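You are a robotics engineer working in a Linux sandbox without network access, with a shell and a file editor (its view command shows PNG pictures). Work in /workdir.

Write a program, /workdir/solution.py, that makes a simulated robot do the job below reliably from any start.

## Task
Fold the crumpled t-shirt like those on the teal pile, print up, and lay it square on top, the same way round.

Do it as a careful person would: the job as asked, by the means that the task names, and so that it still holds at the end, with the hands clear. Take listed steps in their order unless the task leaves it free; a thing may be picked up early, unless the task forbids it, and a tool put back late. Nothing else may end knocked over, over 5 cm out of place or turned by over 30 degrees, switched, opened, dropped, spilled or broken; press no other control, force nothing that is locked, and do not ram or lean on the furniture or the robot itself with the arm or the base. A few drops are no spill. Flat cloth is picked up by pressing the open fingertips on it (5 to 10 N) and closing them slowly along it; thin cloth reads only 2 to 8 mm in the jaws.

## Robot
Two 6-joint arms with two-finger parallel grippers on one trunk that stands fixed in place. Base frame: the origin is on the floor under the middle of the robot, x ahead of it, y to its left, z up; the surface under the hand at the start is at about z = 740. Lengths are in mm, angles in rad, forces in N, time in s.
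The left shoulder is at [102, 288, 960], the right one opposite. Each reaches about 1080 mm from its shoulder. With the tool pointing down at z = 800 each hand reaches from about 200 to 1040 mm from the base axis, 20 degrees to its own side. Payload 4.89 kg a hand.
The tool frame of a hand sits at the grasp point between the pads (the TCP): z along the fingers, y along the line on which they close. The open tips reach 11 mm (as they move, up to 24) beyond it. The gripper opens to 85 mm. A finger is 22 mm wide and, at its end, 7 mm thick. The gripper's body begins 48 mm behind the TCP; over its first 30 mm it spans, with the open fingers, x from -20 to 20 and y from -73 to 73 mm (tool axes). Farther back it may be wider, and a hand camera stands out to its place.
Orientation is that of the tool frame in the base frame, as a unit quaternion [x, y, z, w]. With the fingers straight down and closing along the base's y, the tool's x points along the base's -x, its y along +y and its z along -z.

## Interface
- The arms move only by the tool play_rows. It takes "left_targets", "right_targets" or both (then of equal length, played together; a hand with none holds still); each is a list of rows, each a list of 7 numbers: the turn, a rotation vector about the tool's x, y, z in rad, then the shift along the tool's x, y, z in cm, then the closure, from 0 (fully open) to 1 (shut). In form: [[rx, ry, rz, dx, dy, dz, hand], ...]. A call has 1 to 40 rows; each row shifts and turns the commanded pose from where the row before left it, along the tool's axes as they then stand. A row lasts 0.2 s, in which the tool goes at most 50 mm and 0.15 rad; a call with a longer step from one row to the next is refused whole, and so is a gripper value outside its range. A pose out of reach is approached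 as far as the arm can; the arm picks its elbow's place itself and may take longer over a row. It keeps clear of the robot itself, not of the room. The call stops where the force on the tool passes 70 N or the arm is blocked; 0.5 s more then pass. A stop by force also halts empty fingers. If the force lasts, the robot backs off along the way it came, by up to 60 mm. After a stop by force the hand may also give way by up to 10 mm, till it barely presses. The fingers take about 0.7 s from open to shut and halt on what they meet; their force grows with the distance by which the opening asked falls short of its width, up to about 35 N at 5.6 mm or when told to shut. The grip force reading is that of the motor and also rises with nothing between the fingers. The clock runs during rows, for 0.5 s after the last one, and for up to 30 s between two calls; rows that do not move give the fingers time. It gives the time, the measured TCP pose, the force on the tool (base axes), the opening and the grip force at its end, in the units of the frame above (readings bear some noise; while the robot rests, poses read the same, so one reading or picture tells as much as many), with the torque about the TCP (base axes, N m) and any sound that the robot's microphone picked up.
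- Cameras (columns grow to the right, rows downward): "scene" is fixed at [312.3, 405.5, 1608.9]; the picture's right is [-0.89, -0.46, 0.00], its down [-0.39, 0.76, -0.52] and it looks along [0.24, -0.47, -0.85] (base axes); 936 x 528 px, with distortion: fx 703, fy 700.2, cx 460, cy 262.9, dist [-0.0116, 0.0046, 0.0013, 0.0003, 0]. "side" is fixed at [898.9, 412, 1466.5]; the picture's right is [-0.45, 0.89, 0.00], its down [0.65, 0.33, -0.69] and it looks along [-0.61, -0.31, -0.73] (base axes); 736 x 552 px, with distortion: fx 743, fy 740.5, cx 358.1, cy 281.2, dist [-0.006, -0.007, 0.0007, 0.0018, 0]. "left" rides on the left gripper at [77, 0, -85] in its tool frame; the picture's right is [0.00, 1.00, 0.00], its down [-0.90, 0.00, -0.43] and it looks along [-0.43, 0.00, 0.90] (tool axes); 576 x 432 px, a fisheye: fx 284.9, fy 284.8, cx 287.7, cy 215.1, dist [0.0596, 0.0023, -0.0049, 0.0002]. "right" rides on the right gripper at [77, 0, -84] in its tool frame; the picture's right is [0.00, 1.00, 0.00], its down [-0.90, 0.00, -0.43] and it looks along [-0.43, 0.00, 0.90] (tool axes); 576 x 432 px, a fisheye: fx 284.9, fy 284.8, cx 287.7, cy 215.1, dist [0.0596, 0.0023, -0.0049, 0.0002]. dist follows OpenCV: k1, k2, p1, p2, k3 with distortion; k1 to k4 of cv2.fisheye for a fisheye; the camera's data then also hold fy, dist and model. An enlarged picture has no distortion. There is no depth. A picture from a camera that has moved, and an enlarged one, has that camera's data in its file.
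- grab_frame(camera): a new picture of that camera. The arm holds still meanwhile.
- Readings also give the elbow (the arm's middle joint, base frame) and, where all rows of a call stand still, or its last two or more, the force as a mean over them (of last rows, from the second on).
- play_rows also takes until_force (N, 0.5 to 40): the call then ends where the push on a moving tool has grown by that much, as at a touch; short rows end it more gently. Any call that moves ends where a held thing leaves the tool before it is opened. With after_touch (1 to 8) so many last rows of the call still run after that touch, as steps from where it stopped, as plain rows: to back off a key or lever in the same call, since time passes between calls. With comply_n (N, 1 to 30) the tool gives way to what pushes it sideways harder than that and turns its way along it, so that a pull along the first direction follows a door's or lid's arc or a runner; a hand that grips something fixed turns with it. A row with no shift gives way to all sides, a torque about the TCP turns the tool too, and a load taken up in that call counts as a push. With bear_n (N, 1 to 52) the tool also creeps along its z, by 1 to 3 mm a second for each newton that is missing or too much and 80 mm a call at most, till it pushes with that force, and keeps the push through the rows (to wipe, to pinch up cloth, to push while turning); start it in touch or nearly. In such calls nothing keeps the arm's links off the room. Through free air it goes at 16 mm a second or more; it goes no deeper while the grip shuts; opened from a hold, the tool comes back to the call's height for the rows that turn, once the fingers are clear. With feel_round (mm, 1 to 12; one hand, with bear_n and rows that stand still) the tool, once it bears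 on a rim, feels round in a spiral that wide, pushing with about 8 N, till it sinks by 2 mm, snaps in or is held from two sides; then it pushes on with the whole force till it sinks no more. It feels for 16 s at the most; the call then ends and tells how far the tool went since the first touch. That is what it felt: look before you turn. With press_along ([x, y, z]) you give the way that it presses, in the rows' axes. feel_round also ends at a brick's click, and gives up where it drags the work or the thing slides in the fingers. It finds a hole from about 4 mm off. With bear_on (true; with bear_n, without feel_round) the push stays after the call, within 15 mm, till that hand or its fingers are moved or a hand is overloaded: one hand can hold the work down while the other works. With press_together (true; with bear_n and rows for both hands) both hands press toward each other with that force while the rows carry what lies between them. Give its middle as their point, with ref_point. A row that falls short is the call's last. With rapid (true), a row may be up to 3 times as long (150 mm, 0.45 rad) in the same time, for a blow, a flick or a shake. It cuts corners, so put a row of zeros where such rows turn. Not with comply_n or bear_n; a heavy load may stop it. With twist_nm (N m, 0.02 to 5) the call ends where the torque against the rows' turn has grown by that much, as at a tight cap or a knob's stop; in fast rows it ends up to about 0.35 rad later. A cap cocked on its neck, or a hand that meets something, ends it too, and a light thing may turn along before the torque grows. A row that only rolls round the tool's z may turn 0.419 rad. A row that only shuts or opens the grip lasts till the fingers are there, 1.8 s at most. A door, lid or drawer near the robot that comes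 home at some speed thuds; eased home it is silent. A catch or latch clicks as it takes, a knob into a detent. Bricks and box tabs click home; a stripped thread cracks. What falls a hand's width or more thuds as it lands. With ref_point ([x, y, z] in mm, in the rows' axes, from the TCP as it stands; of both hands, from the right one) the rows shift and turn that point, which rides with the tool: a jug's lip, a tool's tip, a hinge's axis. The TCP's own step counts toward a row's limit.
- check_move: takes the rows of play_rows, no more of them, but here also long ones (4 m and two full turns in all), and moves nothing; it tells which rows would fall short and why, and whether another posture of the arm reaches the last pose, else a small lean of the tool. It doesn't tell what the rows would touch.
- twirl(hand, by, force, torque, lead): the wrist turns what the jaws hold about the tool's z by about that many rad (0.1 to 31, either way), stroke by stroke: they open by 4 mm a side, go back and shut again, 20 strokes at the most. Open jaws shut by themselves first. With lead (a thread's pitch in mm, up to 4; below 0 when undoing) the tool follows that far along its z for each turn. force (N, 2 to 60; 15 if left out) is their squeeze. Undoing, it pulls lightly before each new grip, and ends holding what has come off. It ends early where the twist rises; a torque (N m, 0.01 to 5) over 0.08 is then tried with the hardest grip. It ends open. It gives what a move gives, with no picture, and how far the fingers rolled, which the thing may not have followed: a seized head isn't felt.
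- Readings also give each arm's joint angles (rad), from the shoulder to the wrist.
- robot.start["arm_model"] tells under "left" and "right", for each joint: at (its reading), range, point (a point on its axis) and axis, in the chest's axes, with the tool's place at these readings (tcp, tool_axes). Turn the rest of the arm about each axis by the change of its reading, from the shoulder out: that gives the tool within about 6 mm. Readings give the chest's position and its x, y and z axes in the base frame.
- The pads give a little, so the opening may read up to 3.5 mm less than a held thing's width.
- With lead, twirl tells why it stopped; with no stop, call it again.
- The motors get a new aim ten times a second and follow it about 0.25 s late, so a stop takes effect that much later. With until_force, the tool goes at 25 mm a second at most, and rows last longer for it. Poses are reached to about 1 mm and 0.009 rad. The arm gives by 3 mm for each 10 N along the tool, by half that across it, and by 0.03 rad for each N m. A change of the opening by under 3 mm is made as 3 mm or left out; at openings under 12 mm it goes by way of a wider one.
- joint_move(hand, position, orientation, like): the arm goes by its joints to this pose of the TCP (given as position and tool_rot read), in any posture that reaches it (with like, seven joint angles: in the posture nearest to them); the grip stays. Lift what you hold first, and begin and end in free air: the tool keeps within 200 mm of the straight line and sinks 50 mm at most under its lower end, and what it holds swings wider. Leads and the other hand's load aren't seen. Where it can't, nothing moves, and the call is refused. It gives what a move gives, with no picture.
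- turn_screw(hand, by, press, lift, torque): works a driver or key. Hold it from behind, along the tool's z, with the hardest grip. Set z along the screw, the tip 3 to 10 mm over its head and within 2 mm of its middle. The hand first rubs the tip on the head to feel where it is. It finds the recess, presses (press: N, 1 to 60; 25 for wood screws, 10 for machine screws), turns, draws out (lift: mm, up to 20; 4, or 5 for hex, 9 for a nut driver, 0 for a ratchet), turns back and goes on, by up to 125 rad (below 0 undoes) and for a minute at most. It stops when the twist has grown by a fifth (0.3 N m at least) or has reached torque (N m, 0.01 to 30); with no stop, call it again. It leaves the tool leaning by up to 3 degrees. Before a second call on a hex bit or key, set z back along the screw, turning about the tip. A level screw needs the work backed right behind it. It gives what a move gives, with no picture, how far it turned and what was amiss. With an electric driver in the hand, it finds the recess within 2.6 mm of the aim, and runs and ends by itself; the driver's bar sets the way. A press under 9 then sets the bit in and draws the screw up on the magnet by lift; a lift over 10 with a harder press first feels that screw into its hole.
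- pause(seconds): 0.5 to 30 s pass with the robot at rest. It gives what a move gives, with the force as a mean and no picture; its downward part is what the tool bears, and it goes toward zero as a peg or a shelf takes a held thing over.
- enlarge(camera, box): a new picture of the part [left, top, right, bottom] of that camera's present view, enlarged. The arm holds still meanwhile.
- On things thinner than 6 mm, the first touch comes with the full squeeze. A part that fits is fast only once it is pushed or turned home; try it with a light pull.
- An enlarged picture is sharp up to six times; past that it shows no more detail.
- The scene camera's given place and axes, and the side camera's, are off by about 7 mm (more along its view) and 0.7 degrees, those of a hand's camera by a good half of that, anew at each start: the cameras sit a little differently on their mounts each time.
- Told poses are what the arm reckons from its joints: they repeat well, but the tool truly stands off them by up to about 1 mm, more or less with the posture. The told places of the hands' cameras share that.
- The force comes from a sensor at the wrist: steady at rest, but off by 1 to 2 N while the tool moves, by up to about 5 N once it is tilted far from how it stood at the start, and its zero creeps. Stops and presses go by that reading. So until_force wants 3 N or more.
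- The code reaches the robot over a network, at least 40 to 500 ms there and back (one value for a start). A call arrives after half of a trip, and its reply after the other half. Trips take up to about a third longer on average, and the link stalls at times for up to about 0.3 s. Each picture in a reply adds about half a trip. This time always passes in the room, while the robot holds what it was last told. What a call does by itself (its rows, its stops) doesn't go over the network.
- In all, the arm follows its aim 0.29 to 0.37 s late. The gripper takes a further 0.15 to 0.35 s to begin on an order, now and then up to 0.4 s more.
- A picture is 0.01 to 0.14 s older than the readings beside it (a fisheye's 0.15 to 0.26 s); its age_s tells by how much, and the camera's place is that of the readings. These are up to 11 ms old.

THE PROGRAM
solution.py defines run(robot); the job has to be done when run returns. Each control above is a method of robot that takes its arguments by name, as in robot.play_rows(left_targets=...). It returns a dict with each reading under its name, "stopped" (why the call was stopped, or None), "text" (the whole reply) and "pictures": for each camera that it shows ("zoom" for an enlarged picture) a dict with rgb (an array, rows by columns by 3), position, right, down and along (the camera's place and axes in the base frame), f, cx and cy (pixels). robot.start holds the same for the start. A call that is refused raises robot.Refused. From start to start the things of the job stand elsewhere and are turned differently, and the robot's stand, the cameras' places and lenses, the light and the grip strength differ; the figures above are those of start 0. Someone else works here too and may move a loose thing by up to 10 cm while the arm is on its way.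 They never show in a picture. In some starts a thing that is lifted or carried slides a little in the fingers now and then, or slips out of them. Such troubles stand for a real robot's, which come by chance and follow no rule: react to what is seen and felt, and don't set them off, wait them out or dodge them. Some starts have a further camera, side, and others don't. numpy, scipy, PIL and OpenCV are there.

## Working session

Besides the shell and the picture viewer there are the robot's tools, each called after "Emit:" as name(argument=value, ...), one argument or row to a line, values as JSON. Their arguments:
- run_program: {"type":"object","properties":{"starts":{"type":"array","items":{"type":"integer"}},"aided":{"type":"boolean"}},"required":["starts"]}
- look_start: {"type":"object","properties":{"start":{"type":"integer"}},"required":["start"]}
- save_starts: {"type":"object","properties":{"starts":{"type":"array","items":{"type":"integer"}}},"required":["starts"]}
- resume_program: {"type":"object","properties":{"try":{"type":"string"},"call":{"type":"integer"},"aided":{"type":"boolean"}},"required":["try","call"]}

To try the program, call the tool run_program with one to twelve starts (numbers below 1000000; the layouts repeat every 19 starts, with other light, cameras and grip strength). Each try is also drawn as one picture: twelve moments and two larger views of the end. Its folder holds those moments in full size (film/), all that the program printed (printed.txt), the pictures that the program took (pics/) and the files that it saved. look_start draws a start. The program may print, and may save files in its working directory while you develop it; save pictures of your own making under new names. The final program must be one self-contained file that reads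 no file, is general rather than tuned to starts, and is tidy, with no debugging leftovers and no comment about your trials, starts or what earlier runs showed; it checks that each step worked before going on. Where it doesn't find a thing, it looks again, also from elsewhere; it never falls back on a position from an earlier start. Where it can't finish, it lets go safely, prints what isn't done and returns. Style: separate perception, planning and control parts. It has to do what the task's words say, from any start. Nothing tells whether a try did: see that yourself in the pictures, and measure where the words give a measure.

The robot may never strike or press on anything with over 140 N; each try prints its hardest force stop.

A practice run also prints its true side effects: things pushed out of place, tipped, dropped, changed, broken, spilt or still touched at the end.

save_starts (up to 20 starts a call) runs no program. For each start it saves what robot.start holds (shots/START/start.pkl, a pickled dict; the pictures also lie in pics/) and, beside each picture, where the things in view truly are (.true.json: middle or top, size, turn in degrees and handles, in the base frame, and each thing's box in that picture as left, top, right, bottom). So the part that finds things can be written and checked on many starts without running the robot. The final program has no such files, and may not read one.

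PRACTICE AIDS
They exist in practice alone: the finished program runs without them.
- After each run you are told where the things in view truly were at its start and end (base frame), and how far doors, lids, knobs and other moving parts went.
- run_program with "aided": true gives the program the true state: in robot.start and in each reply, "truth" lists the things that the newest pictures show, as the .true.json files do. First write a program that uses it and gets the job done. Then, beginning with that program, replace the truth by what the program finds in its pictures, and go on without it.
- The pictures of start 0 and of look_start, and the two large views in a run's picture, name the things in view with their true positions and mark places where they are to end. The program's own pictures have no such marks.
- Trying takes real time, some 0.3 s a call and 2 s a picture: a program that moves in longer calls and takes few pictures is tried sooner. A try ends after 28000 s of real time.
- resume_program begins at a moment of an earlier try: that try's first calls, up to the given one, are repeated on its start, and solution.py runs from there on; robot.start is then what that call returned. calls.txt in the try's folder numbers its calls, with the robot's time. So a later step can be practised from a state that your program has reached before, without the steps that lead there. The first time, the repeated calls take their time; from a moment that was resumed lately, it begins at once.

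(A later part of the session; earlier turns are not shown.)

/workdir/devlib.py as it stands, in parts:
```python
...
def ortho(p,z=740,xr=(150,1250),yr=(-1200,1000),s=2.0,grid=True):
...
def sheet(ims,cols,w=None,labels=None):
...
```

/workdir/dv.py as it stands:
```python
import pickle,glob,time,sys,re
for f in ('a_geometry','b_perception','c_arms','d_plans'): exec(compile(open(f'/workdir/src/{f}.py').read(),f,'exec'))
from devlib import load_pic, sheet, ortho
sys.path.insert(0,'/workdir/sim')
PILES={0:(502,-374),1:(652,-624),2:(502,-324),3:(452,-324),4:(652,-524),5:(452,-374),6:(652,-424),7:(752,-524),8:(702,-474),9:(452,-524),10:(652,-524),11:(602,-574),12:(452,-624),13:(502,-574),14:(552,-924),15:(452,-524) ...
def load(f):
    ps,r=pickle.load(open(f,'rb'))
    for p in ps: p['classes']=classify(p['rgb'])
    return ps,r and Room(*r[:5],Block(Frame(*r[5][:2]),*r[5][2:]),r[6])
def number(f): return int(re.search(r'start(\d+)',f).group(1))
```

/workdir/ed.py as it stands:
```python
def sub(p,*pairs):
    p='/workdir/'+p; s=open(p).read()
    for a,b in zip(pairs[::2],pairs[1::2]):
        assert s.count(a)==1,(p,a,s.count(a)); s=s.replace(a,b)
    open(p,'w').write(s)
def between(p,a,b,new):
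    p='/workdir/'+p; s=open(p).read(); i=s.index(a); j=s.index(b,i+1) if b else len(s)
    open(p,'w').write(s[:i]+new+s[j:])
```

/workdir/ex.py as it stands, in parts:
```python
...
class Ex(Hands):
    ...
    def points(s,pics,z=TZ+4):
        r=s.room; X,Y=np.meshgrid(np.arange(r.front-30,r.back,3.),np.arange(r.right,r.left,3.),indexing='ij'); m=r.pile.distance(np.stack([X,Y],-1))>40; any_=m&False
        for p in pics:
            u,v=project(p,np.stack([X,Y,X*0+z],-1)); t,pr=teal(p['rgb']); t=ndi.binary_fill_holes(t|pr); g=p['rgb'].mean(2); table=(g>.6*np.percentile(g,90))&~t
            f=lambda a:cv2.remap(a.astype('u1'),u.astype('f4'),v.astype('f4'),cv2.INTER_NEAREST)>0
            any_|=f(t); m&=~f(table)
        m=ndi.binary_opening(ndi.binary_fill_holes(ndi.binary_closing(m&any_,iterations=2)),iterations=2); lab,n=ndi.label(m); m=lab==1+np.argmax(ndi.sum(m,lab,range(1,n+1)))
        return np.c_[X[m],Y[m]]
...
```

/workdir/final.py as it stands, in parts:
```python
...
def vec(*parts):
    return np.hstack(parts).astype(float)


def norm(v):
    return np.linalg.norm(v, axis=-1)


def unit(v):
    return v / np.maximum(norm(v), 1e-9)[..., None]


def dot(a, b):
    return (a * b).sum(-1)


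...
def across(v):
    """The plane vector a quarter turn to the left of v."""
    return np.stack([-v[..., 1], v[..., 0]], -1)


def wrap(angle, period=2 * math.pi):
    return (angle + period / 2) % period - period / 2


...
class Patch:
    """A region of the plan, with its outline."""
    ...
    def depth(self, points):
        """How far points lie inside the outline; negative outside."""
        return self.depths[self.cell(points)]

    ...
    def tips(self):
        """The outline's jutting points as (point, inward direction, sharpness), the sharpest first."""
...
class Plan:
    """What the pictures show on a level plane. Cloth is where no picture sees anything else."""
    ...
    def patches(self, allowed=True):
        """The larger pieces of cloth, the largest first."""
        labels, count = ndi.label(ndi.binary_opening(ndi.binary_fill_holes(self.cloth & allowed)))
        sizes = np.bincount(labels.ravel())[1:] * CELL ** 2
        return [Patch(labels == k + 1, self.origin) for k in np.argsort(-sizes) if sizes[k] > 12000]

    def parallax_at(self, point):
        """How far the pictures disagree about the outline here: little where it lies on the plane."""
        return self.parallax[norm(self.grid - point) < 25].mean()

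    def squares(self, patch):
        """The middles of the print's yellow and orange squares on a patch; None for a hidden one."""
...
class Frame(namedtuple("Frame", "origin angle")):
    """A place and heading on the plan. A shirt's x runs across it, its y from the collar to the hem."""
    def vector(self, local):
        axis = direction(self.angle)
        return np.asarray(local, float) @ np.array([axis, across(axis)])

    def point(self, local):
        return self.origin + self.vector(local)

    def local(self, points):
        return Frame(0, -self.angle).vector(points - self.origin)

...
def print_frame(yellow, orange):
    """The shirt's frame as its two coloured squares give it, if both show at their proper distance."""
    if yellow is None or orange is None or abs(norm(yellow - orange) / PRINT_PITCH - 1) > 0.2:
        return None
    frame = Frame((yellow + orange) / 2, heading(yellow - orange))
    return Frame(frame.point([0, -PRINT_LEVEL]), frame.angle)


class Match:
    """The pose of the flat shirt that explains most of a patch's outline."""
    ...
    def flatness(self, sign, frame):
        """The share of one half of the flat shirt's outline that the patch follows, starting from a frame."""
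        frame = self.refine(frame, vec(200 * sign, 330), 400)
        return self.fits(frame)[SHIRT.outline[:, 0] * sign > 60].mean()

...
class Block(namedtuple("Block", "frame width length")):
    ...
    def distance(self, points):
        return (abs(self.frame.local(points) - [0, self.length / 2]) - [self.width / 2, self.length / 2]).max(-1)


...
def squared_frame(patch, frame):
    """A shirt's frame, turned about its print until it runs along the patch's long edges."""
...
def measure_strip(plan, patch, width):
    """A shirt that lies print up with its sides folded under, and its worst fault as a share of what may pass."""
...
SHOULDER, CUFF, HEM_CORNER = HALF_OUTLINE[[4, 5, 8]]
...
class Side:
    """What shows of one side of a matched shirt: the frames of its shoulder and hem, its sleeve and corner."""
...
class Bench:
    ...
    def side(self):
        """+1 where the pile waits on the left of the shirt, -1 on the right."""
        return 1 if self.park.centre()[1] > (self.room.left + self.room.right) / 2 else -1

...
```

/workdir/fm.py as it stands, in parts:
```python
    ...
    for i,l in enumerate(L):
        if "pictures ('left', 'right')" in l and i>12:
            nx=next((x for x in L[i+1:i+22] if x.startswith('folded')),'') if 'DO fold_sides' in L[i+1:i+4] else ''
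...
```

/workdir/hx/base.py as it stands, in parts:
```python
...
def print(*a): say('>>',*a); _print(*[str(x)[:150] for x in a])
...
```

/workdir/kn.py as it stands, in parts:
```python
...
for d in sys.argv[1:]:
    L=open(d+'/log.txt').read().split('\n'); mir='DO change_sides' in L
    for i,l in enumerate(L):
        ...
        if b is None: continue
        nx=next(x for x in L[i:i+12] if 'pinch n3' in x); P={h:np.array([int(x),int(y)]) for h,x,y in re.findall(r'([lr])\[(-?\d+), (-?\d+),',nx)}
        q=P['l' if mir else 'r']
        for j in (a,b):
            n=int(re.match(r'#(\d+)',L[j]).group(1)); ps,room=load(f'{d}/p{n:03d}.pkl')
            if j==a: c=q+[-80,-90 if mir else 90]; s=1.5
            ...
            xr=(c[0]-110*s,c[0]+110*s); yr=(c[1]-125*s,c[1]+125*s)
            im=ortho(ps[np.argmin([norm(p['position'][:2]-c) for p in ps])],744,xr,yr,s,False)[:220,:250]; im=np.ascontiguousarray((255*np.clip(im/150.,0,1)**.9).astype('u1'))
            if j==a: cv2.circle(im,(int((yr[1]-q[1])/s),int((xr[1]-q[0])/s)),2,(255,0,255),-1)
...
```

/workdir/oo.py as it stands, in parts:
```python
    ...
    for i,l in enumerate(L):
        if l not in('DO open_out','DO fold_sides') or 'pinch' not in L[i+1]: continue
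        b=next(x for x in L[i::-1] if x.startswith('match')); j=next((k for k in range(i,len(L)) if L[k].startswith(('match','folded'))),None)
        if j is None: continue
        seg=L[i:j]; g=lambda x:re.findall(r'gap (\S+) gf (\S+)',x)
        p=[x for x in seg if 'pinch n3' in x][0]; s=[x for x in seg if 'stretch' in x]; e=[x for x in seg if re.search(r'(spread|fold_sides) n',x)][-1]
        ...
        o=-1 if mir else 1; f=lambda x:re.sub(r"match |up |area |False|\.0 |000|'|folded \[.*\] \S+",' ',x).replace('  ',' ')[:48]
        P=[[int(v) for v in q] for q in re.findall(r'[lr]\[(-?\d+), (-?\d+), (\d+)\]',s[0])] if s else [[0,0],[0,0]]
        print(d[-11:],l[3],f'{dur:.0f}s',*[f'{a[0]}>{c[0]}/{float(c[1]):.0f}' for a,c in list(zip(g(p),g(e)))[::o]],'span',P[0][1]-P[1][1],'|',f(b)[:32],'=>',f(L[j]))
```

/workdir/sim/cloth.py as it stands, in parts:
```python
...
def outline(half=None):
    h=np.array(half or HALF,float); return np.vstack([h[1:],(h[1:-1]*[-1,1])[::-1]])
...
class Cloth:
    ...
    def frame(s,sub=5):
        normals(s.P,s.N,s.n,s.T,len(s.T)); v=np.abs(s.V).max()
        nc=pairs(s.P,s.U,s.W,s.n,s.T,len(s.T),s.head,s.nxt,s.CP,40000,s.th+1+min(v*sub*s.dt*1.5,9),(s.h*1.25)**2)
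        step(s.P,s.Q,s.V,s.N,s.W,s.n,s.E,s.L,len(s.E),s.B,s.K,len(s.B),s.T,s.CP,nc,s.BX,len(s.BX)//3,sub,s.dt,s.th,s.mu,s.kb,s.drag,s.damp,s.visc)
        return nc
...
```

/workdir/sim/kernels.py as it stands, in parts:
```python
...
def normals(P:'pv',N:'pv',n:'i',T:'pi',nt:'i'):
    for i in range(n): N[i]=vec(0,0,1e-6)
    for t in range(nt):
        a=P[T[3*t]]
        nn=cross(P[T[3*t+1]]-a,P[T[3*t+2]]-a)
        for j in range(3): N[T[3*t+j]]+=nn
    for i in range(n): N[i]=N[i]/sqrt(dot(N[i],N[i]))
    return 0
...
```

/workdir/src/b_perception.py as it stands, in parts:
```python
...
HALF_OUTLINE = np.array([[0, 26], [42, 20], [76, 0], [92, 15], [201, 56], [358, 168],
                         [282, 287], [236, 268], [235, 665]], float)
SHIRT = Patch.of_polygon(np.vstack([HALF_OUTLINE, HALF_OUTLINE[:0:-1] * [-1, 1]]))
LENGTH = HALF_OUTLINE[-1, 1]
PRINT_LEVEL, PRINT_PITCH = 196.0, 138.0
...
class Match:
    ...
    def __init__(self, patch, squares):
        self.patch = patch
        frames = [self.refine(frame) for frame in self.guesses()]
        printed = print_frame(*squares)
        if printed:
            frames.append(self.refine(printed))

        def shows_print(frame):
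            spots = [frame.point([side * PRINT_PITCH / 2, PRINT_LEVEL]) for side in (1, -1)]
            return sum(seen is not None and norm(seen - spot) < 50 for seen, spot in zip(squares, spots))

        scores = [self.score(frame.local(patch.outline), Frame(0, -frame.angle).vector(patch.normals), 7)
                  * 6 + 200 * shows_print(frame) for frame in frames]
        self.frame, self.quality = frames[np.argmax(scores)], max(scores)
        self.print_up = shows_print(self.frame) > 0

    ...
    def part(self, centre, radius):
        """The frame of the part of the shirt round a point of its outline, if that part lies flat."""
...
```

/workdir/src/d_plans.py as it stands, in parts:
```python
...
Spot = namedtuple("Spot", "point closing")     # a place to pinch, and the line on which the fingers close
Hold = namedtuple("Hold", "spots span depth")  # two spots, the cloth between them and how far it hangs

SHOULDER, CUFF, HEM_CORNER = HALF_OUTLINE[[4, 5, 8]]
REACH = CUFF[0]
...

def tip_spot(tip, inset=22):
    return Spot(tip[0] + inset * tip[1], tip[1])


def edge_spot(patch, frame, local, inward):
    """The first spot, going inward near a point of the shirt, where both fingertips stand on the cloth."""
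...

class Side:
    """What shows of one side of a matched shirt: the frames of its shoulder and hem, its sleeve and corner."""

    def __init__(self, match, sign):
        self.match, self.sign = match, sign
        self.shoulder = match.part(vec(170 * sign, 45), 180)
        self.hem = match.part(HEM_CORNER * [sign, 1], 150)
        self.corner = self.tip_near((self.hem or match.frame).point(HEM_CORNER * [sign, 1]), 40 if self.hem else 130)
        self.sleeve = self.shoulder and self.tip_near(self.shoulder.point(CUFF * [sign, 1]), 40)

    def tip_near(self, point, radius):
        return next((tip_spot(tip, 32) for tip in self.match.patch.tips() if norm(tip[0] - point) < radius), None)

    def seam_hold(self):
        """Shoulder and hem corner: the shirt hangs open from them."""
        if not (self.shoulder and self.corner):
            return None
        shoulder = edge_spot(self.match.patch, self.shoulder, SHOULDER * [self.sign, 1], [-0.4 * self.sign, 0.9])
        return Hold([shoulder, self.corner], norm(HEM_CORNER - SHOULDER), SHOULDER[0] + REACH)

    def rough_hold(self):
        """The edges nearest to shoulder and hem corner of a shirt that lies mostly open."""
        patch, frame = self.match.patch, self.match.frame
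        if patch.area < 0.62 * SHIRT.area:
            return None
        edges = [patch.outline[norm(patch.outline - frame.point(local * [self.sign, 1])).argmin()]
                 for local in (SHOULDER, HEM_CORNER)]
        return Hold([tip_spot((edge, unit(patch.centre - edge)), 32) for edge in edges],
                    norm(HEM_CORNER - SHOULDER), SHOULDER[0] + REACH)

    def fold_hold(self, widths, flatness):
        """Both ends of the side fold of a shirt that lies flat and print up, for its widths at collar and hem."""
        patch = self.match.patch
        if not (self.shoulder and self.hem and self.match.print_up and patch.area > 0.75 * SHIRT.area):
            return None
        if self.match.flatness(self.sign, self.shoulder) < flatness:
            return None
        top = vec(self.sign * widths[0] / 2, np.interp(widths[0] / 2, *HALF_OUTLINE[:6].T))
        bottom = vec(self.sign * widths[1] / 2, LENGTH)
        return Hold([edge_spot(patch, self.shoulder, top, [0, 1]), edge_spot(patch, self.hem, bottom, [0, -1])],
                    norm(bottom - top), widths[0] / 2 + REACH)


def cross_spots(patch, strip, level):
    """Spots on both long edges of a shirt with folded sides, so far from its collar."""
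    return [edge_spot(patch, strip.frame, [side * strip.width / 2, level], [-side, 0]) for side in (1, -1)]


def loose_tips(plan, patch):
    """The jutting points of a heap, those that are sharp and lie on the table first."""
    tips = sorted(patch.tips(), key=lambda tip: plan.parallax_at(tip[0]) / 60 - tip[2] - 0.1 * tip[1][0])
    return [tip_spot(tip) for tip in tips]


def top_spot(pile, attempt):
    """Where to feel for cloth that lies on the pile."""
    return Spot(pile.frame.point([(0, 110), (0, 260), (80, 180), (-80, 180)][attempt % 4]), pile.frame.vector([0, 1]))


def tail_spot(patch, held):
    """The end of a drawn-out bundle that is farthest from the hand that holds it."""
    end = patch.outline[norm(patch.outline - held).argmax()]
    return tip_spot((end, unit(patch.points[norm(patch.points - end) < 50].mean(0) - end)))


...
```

View /workdir/v/a.png

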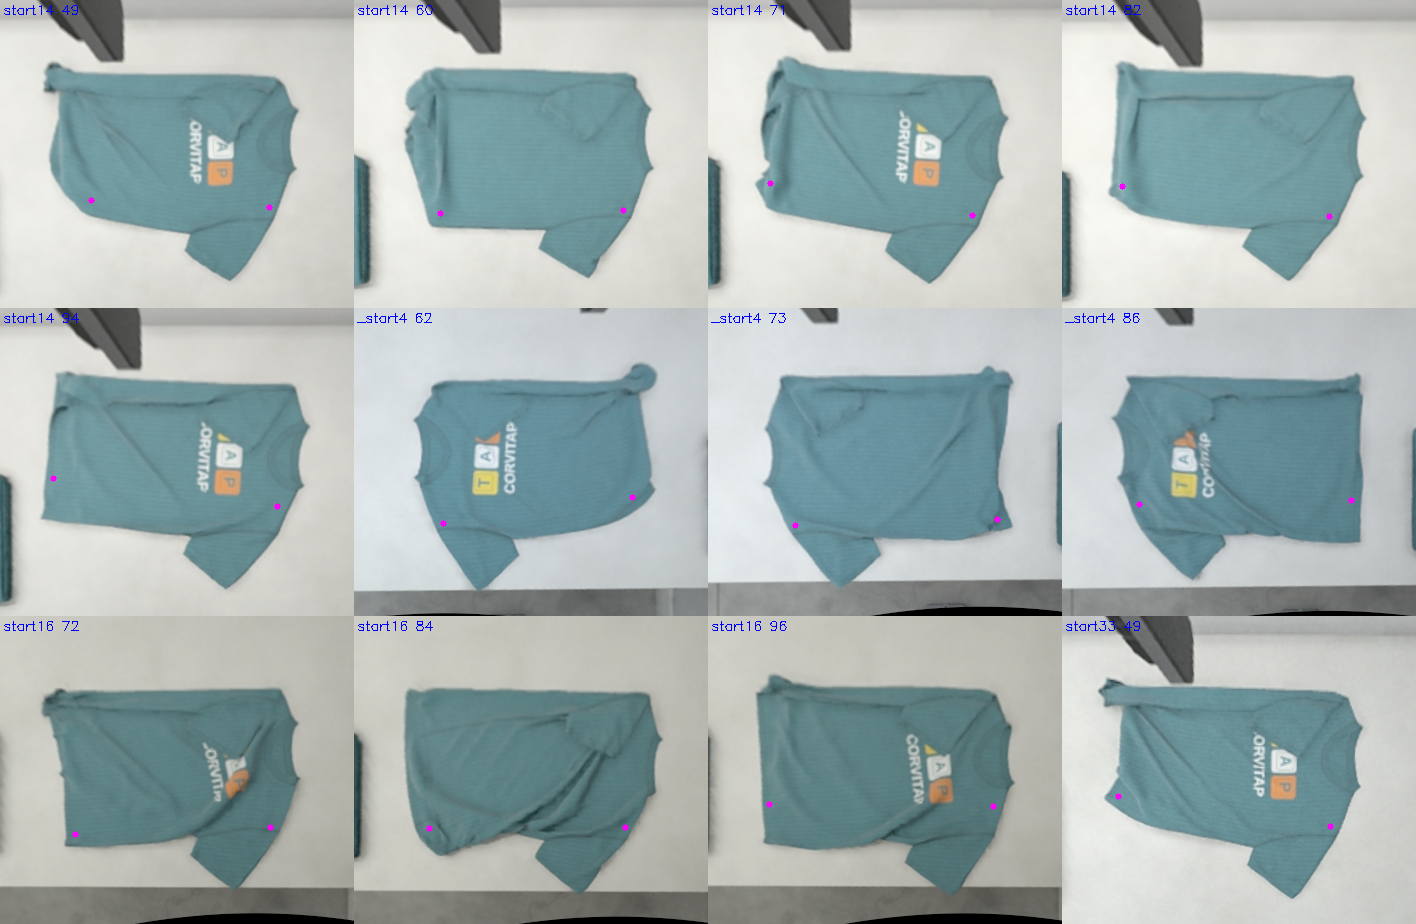

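```bash
cd /workdir; export OMP_NUM_THREADS=1; cat > cache.py <<'EOF'
"""cache.py dir... : patches of all looks -> /tmp/looks/*.pkl"""
from dv import *
import os; os.makedirs('/tmp/looks',exist_ok=True)
for d in sys.argv[1:]:
    L=open(d+'/log.txt').read().split('\n')
    for i,l in enumerate(L):
        if "pictures ('left', 'right')" not in l or i<8: continue
        n=int(re.match(r'#(\d+)',l).group(1)); f=f'/tmp/looks/{d.split("/")[-1]}_{n:03d}.pkl'
        if os.path.exists(f) or n<11: continue
        ps,room=load(f'{d}/p{n:03d}.pkl')
        plan=Plan(ps,(room.front-12,room.right),(room.back,room.left)); pp=plan.patches(room.pile.distance(plan.grid)>30)
        if not pp: continue
        p=pp[0]; c=p.centre; S=2.; xr=(c[0]-400,c[0]+400); yr=(c[1]-460,c[1]+460)
        im=ortho(ps[np.argmin([norm(q['position'][:2]-c) for q in ps])],744,xr,yr,S,False); im=(255*(im/255.)**.6).astype('u1')
        sq=plan.squares(p); m=Match(p,sq)
        pickle.dump(dict(mask=p.mask,origin=p.origin,sq=sq,im=im,xr=xr,yr=yr,frame=tuple(m.frame),q=m.quality,up=m.print_up,par=[plan.parallax_at(t[0]) for t in p.tips()]),open(f,'wb'))
EOF
cat >> dv.py <<'EOF'
def look(f):
    d=pickle.load(open(f,'rb')); p=Patch(d['mask'],d['origin']); m=Match.__new__(Match); m.patch,m.frame,m.quality,m.print_up=p,Frame(*d['frame']),d['q'],d['up']
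    sides=[Side(m,s) for s in (1,-1)]; sides.sort(key=lambda side: m.frame.vector([side.sign, 0])[0]); return d,p,m,sides
def canvas(d,S=4):
    im=cv2.resize(d['im'],None,fx=2/S,fy=2/S,interpolation=cv2.INTER_AREA)
    return np.ascontiguousarray(im),lambda q:(int((d['yr'][1]-q[1])/S),int((d['xr'][1]-q[0])/S))
EOF
time python3 cache.py runs/021* runs/022* runs/023* runs/024* 2>&1 | tail -3; ls /tmp/looks | wc -l
python3 - <<'EOF'
from dv import *
rows=[]
for f in sorted(glob.glob('/tmp/looks/*.pkl')):
    d,p,m,sides=look(f); s=sides[0]
    if p.area<235000 or not(s.shoulder and s.hem): continue
    g=s.sign; c=s.shoulder.local(s.hem.point(HEM_CORNER*[g,1]))*[g,1]-HEM_CORNER
    ang=math.degrees(wrap(s.hem.angle-s.shoulder.angle))*g
    pit=s.shoulder.point([236*g,300]); co=s.hem.point([235*g,650]); line=pit+np.linspace(0,1,20)[:,None]*(co-pit)
    dep=p.depth(line); ph=p.depth(s.hem.point(np.c_[[235*g]*20,np.linspace(310,650,20)]))
    fl=m.flatness(g,s.shoulder)
    im,px=canvas(d,4); t=f'{f[11:-4].replace("start","")}'
    cv2.putText(im,t,(3,12),0,.4,(255,0,0),1); cv2.putText(im,f'f{fl:.2f} c{c[0]:.0f},{c[1]:.0f} a{ang:.0f} d{dep.min():.0f} h{ph.min():.0f}',(3,192),0,.42,(0,0,200),1)
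    rows.append((fl,im))
rows.sort(key=lambda r:-r[0]); print(len(rows)); cv2.imwrite('v/a.png',sheet([r[1] for r in rows],7))
EOF
```

```text
119
40
real	0m24.113s
user	0m22.933s
sys	0m1.214s
```

View /workdir/v/a.png

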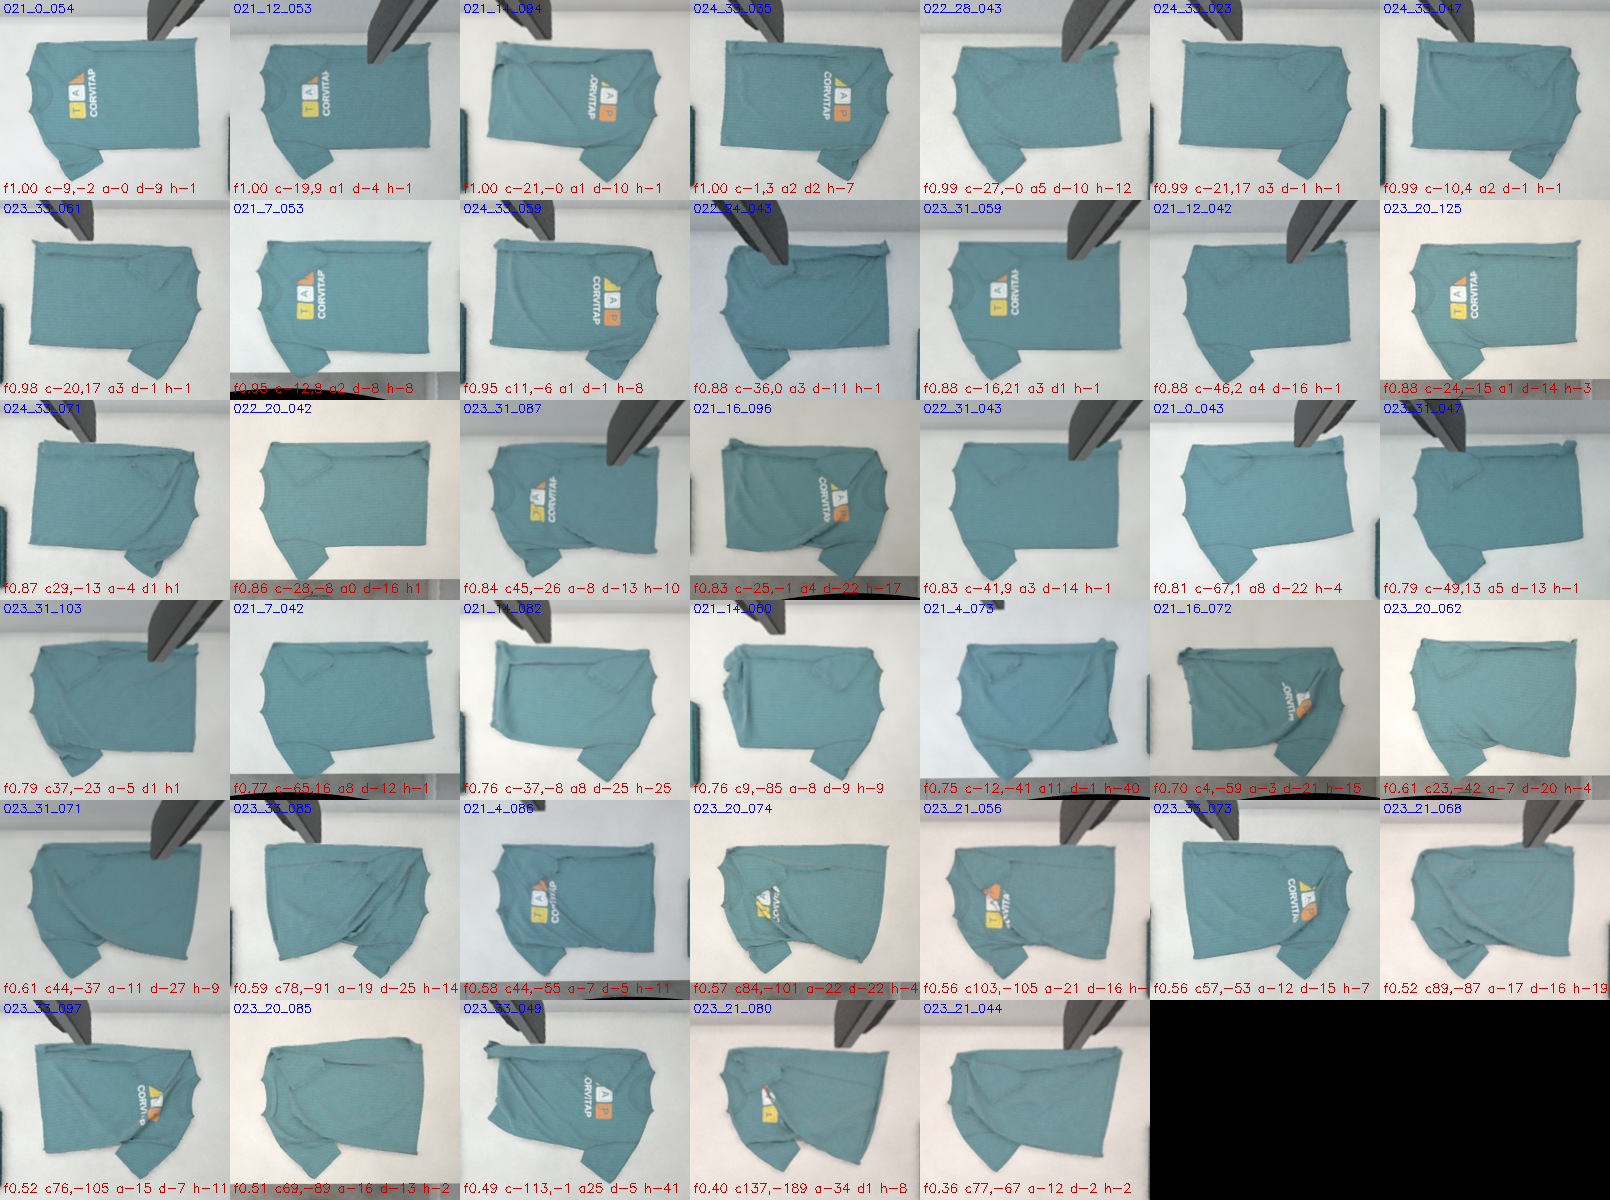

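```bash
cd /workdir; export OMP_NUM_THREADS=1; cat > fo.py <<'EOF'
"""fo.py dir... : shirt before the side fold, and the strip"""
from dv import *
ims=[]
for d in sys.argv[1:]:
    L=open(d+'/log.txt').read().split('\n'); tag=d.split('/')[-1]
    for i,l in enumerate(L):
        if l!='DO fold_sides' or 'pinch' not in L[i+1]: continue
        a=next(j for j in range(i,0,-1) if "pictures (" in L[j]); b=next((j for j in range(i,len(L)) if "pictures (" in L[j]),None)
        if b is None: continue
        na,nb=(int(re.match(r'#(\d+)',L[j]).group(1)) for j in (a,b))
        nx=next(x for x in L[i:i+12] if 'pinch n3' in x); P=np.array([[int(x),int(y)] for x,y in re.findall(r'[lr]\[(-?\d+), (-?\d+),',nx)],float)
        D,p,m,sides=look(f'/tmp/looks/{tag}_{na:03d}.pkl'); s=sides[0]; n=across(unit(P[0]-P[1])); n*=np.sign(n[0])
        sq=[None if q is None else round(dot(q-P[0],n)) for q in D['sq']]
        near=min([q for q in sq if q is not None],default=0)
        im,px=canvas(D,3)
        for q in P: cv2.circle(im,px(q),2,(255,0,255),-1)
        g=[x for x in L[i:b] if 'fold_sides n' in x][-1]
        cv2.putText(im,f'{tag} {na} mid {near+69} '+' '.join(re.findall(r'gap (\S+)',g)),(3,12),0,.42,(255,0,0),1); ims.append(im)
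        D,p,m,sides=look(f'/tmp/looks/{tag}_{nb:03d}.pkl'); im,px=canvas(D,3)
        class Pl:
            def squares(_,p): return D['sq']
        st,fl=measure_strip(Pl(),p,271)
        if st:
            pf=print_frame(*D['sq']); loc=st.frame.local(p.outline); t=''
            for y in (120,350,600):
                e=loc[abs(loc[:,1]-y)<20,0]-st.frame.local(pf.point([0,196]))[0]; e=e*np.sign(st.frame.vector([1,0])[0]); t+=f' {-e.min():.0f}/{e.max():.0f}'
            cv2.putText(im,f'near/far{t} f{fl:.2f}',(3,12),0,.42,(0,0,200),1)
        ims.append(im)
cv2.imwrite('v/a.png',sheet(ims,min(len(ims),6)))
EOF
python3 fo.py runs/021* runs/023*
```

```text
(no output)
```

View /workdir/v/a.png

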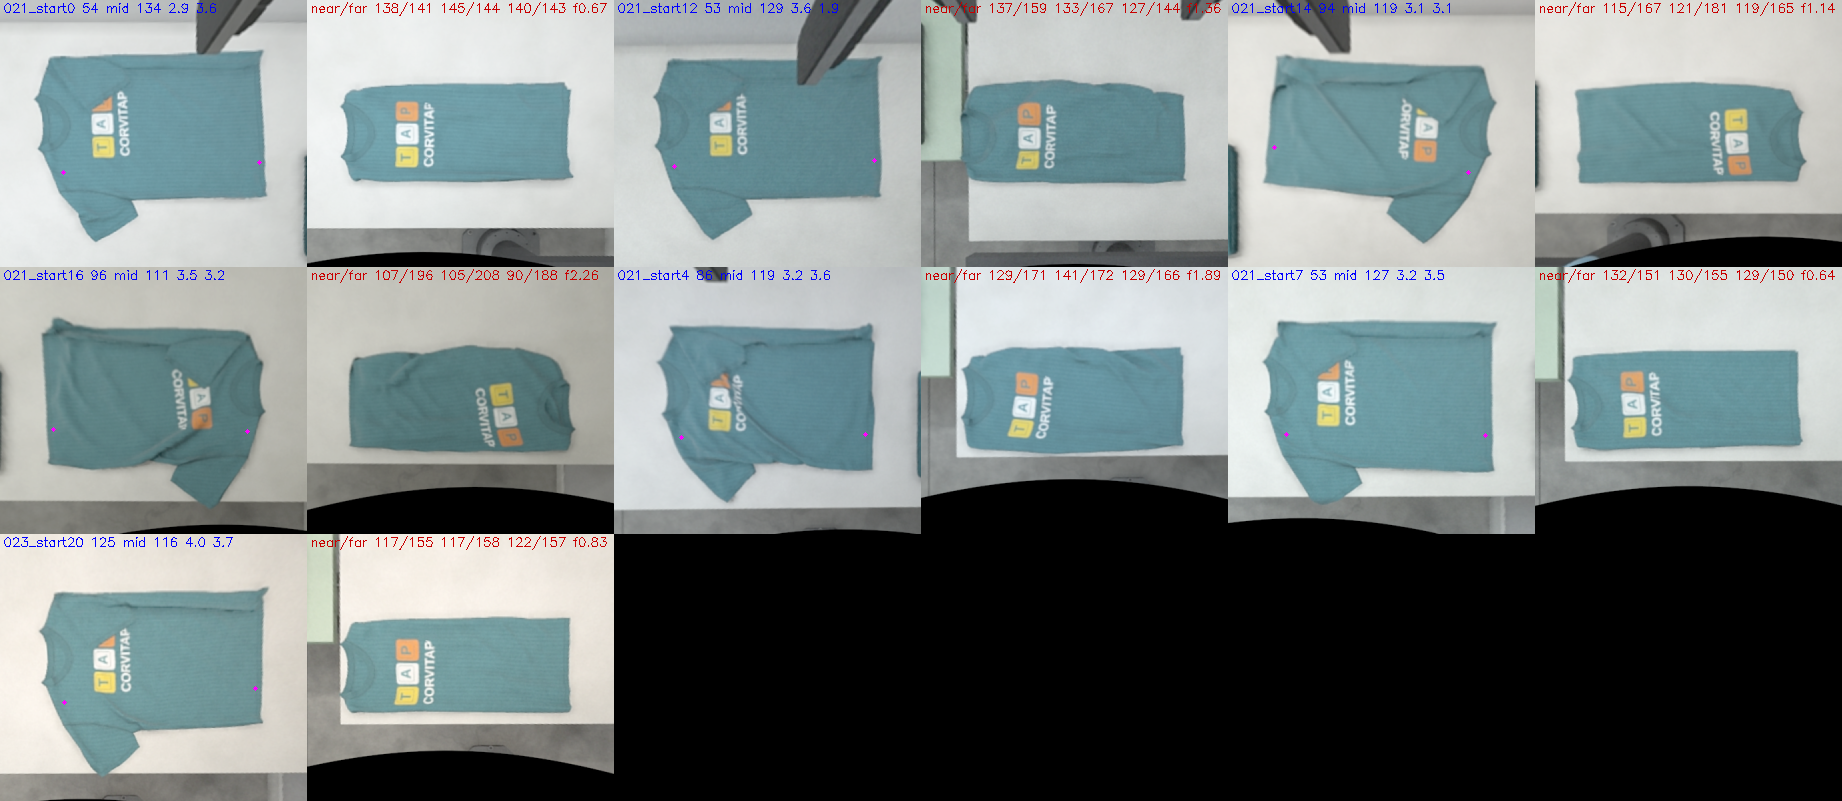

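```bash
cd /workdir; export OMP_NUM_THREADS=1; cp -r src /tmp/src_023; python3 - <<'EOF'
from ed import *
between('src/d_plans.py','class Side:','def cross_spots(','''class Side:
    """What shows of one side of a matched shirt: the frames of its shoulder and hem, and its jutting points."""

    def __init__(self, match, sign):
        self.match, self.patch, self.sign = match, match.patch, sign
        self.shoulder = match.part(vec(170 * sign, 45), 180)
        self.hem = match.part(HEM_CORNER * [sign, 1], 150)
        self.corner = self.tip_near(self.hem or match.frame, HEM_CORNER, 40 if self.hem else 130)
        self.cuff = self.shoulder and self.tip_near(self.shoulder, CUFF, 40)
        self.neck = match.print_up and self.tip_near(match.frame, NECK, 40)

    def tip_near(self, frame, local, radius):
        point = frame.point(local * [self.sign, 1])
        return next((tip for tip in self.patch.tips() if norm(tip[0] - point) < radius), None)

    def twisted(self):
        """Whether front and back have shifted against each other: a pleat then shortens and splays the side."""
        if not (self.shoulder and self.hem):
            return False
        corner = HEM_CORNER * [self.sign, 1]
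        return dot(self.shoulder.local(self.hem.point(corner)) - corner, vec(self.sign, -1)) > 48

    def seam_spot(self):
        """A spot on the fold of the side seam near the hem, where one pinch takes both front and back."""
        patch, frame = self.patch, self.hem or self.shoulder
        out, down = (frame.local(patch.outline) * [self.sign, 1]).T
        seam = (patch.normals @ frame.vector([self.sign, 0]) > 0.88) & (abs(out - HEM_CORNER[0]) < 120) & (down > 400)
        near = seam & (abs(down[seam].max(initial=0) - (36 if self.hem else 65) - down) < 26)
        if near.sum() < 5:
            return None
        edge, inward = patch.outline[near].mean(0), -unit(patch.normals[near].mean(0))
        return Spot(edge + 10 * inward, across(inward)) if patch.depth(edge + 150 * inward) > 0 else None

    def seam_hold(self):
        """Shoulder and hem end of the side seam: the shirt hangs open from them."""
        bottom = self.shoulder and (self.seam_spot() or self.corner and tip_spot(self.corner, 28))
        if not bottom:
            return None
        top = edge_spot(self.patch, self.shoulder, SHOULDER * [self.sign, 1], [-0.4 * self.sign, 0.9])
        return Hold([top, bottom], norm(HEM_CORNER - SHOULDER), SHOULDER[0] + REACH)

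    def fold_hold(self, widths, flatness):
        """Both ends of the side fold of a shirt that lies flat and print up, for its widths at collar and hem."""
        if not (self.shoulder and self.hem and self.match.print_up and self.patch.area > 0.75 * SHIRT.area):
            return None
        if self.twisted() or self.match.flatness(self.sign, self.shoulder) < flatness:
            return None
        first, last = widths / 2 + np.clip(0.7 * self.print_shift(), -15, 15)
        top, bottom = vec(self.sign * first, np.interp(first, *HALF_OUTLINE[:6].T)), vec(self.sign * last, LENGTH)
        return Hold([edge_spot(self.patch, self.shoulder, top, [0, 1]), edge_spot(self.patch, self.hem, bottom, [0, -1])],
                    norm(bottom - top), first + REACH)

    def print_shift(self):
        """How much nearer to this side the print lies than the outline has it."""
        square = self.match.squares[self.sign < 0]
        if square is None:
            return 0.0
        ends = self.shoulder.point([self.sign * 135, 30]), self.hem.point([self.sign * 135, LENGTH])
        return 135 - PRINT_PITCH / 2 - abs(dot(square - ends[0], across(unit(ends[1] - ends[0]))))


''')
between('src/d_plans.py','def loose_tips(','def top_spot(','''def loose_tips(plan, patch):
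    """The jutting points of loose cloth: first those that lie on the table, are sharp and hung lowest."""
    return sorted(patch.tips(), key=lambda tip: plan.parallax_at(tip[0]) / 60 - tip[2] + tip[0][0] / 300)


def is_cuff(patch, tip):
    """Whether a jutting point is one of the two corners of a sleeve's straight end."""
    return any(105 < norm(other[0] - tip[0]) < 175 and abs(dot(other[1], tip[1])) < 0.5
               and abs(patch.depth(np.linspace(other[0], tip[0], 8))).max() < 6 for other in patch.tips())


''')
sub('src/d_plans.py','SHOULDER, CUFF, HEM_CORNER = HALF_OUTLINE[[4, 5, 8]]','NECK, SHOULDER, CUFF, HEM_CORNER = HALF_OUTLINE[[2, 4, 5, 8]]',
 'def tip_spot(tip, inset=22):','def tip_spot(tip, inset):',
 '.mean(0) - end)))','.mean(0) - end)), 22)')
sub('src/b_perception.py','''        self.patch = patch
        frames =''','''        self.patch, self.squares = patch, squares
        frames =''')
sub('dv.py',"m.patch,m.frame,m.quality,m.print_up=p,","m.squares=d['sq']; m.patch,m.frame,m.quality,m.print_up=p,")
EOF
python3 - <<'EOF'
from dv import *
rows=[]
for f in sorted(glob.glob('/tmp/looks/*.pkl')):
    d,p,m,sides=look(f)
    if m.quality<=500: sides=[]
    class Pl:
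        def parallax_at(_,q): return d['par'][[tuple(t[0]) for t in p.tips()].index(tuple(q))]
    im,px=canvas(d,4.6); t=f'{f[11:-4].replace("start","")}'
    def mark(s,c): cv2.line(im,px(s.point-24*s.closing),px(s.point+24*s.closing),c,2)
    hs=[h for h in map(Side.seam_hold,sides) if h]
    fh=[h for h in (s.fold_hold(np.array([276.,258]),.85) for s in sides) if h]
    tw=any(s.twisted() for s in sides)
    if fh: [mark(s,(0,200,0)) for s in fh[0].spots]; t+=f' {sides[0].print_shift():.0f}'
    elif hs and not tw: [mark(s,(255,0,255)) for s in hs[0].spots]
    else:
        kn=[x for x in [s.cuff for s in sides]+[s.neck for s in sides] if x]
        tip=(kn+loose_tips(Pl(),p))[0]; mark(tip_spot(tip,14),(0,0,255) if kn else (0,140,255) if is_cuff(p,tip) else (255,0,0))
    cv2.putText(im,t+' TW'*tw,(3,12),0,.38,(255,0,0),1)
    if p.area<60000 and not f.startswith('/tmp/looks/023'): continue
    rows.append((p.area,im))
rows.sort(key=lambda r:r[0]); print(len(rows)); cv2.imwrite('v/a.png',sheet([r[1] for r in rows[:54]],9)); cv2.imwrite('v/b.png',sheet([r[1] for r in rows[54:]],9))
EOF
```

```text
101
```

View /workdir/v/a.png

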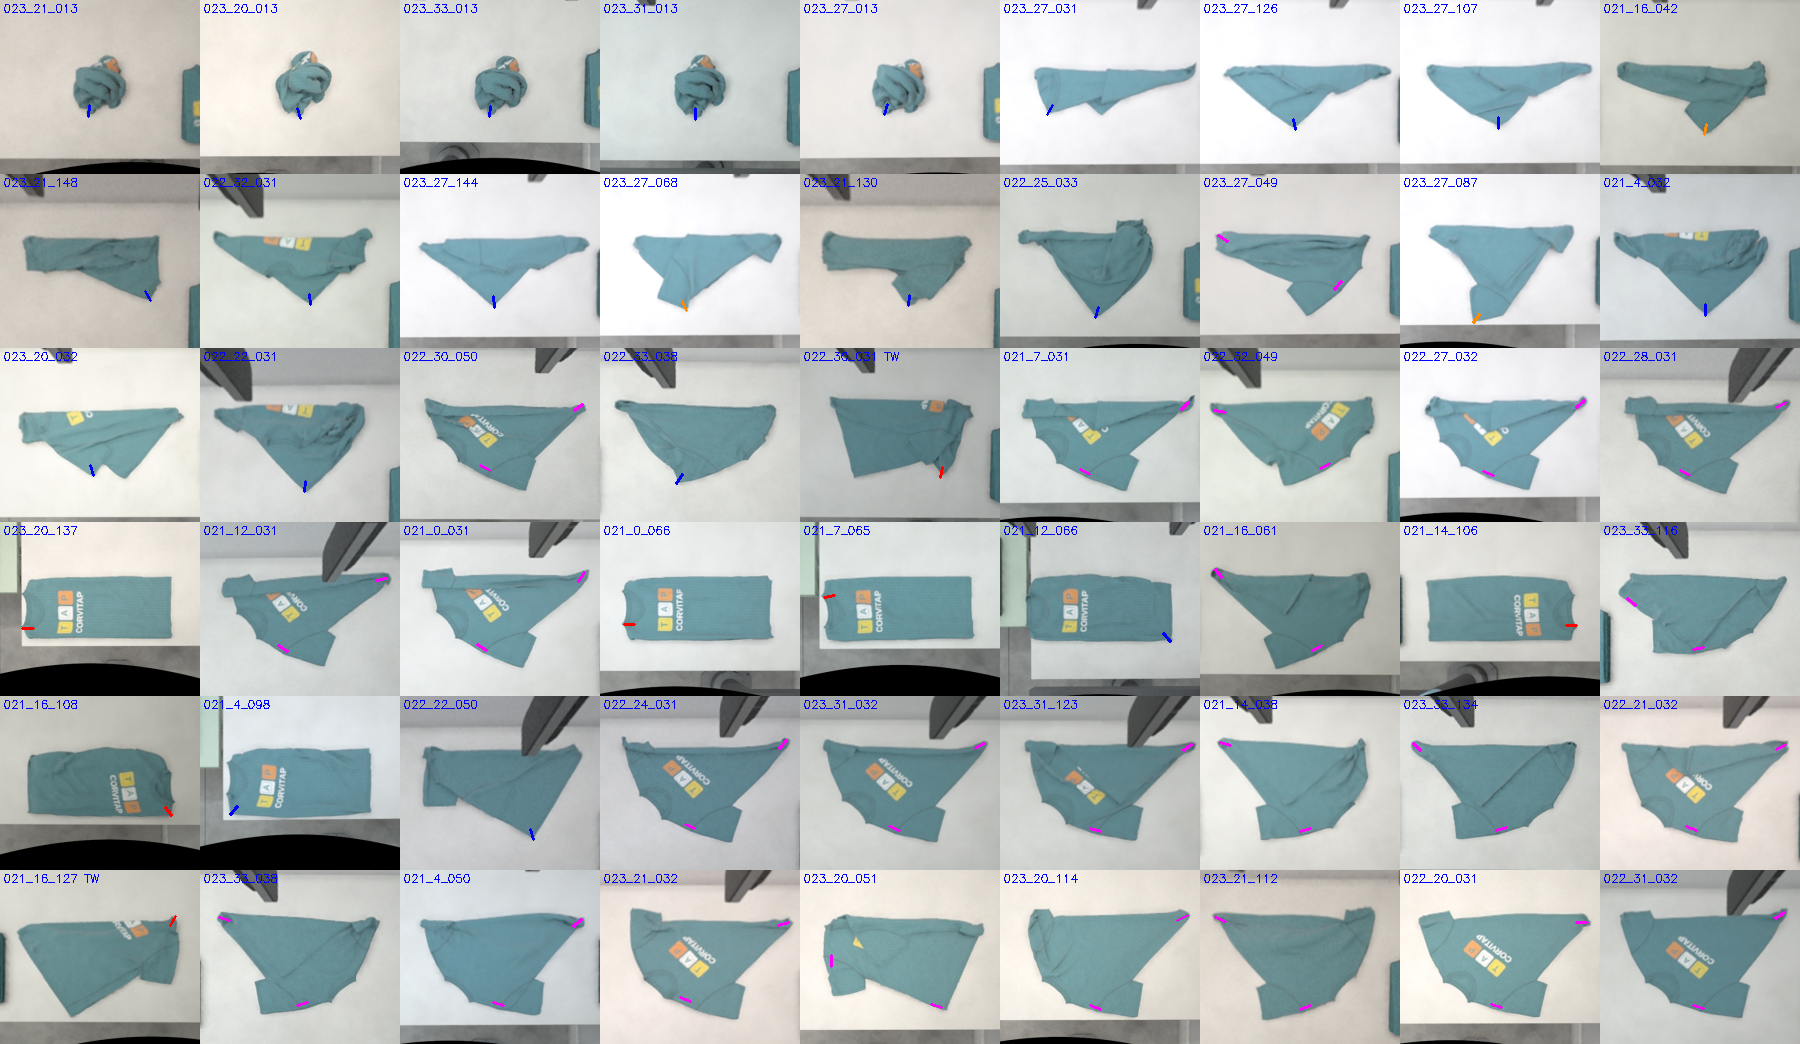

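View /workdir/v/b.png

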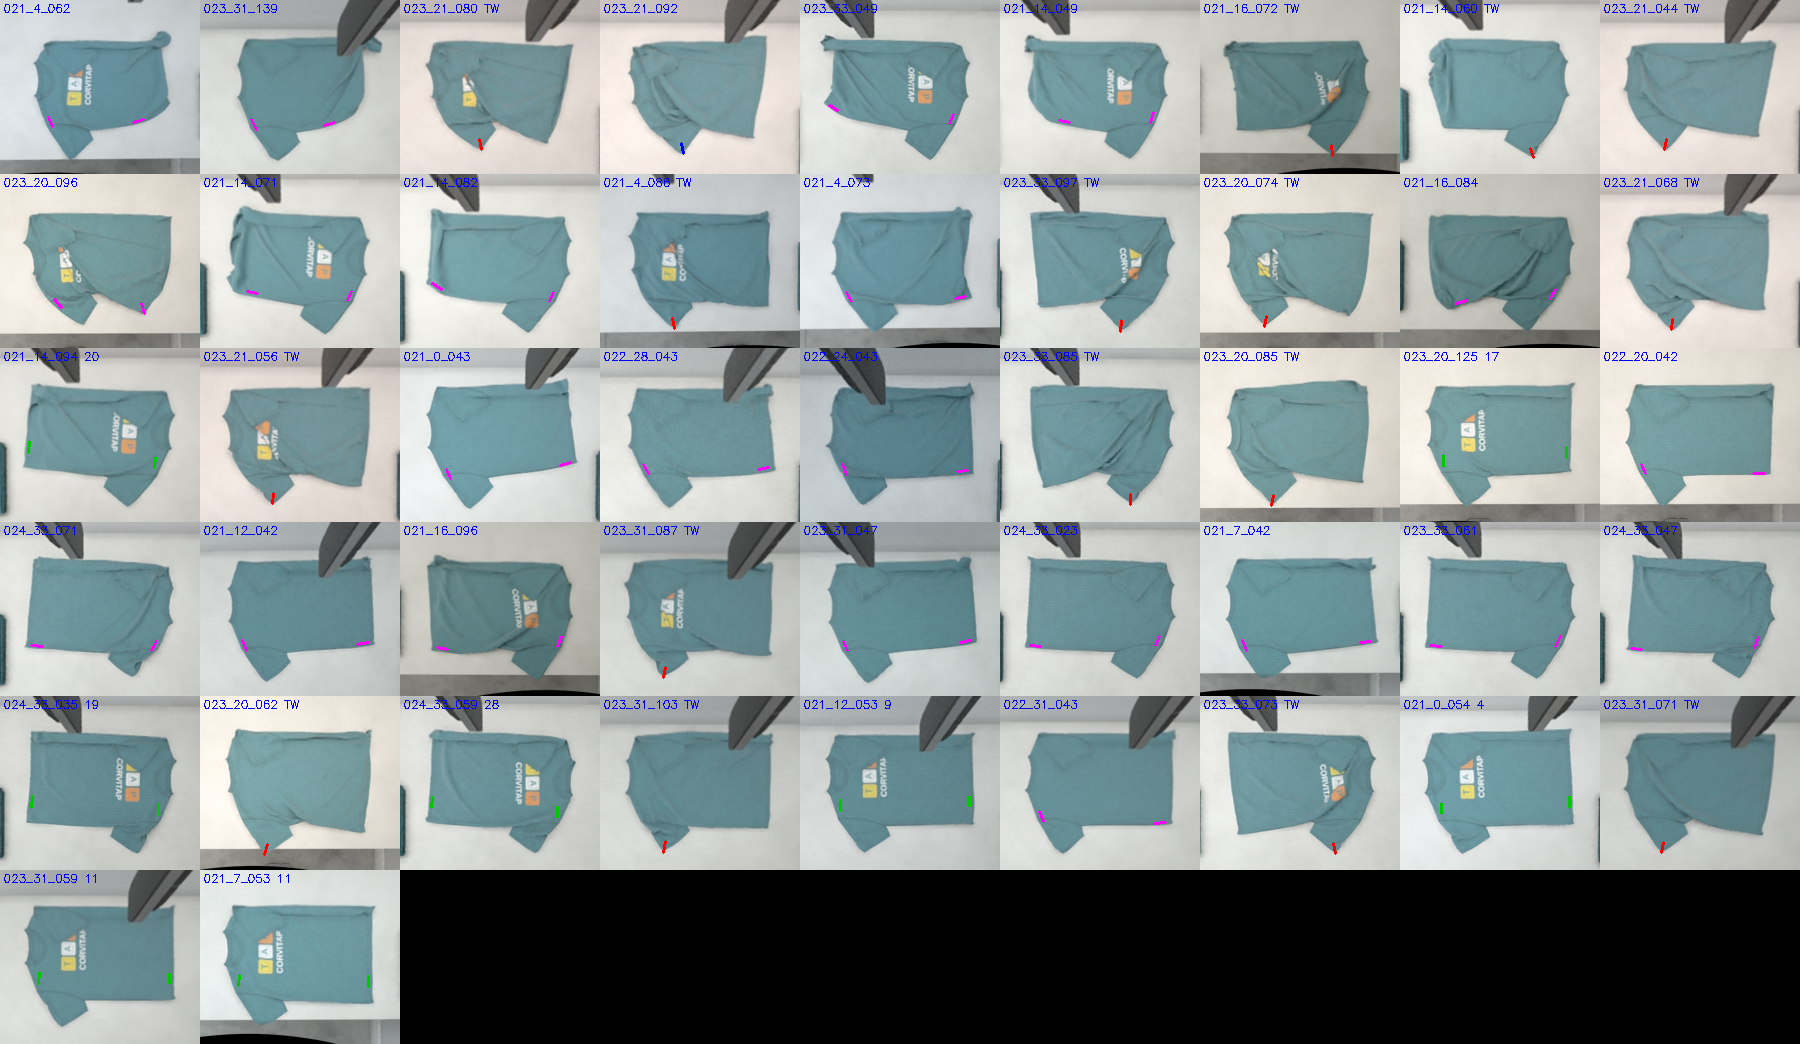

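```bash
cd /workdir; export OMP_NUM_THREADS=1; python3 - <<'EOF'
from dv import *
ims=[]
for t in '021_start0_066 021_start7_065 021_start12_066 021_start14_106 023_start20_137'.split():
    d,p,m,sides=look(f'/tmp/looks/{t}.pkl'); pf=print_frame(*d['sq']); f=squared_frame(p,pf); g=np.sign(f.vector([1,0])[0])
    loc=f.local(p.outline)*[g,1]; e=loc[abs(loc[:,1]-130)<30,0]
    top=loc[loc[:,1]<60]; a=top[top[:,0]<-30]; b=top[top[:,0]>30]
    print(t,'pitch',norm(d['sq'][0]-d['sq'][1]).round(),'edges',e.min().round(),e.max().round(),'neck',a[a[:,1].argmin()].round(),b[b[:,1].argmin()].round())
    im,px=canvas(d,2); c=px(f.point([0,120])); ims.append(cv2.resize(im[max(c[1]-90,0):c[1]+90,max(c[0]-85,0):max(c[0]-85,0)+170],(340,360)))
cv2.imwrite('v/a.png',sheet(ims,5))
EOF
```

```text
021_start0_066 pitch 134.0 edges -138.0 141.0 neck [-65.  12.] [77. 17.]
021_start7_065 pitch 134.0 edges -132.0 151.0 neck [-90.  18.] [79. 19.]
021_start12_066 pitch 138.0 edges -137.0 162.0 neck [-30.  20.] [114.  17.]
021_start14_106 pitch 135.0 edges -115.0 169.0 neck [-57.   1.] [92.  5.]
023_start20_137 pitch 135.0 edges -117.0 155.0 neck [-67.   9.] [85.  9.]
```

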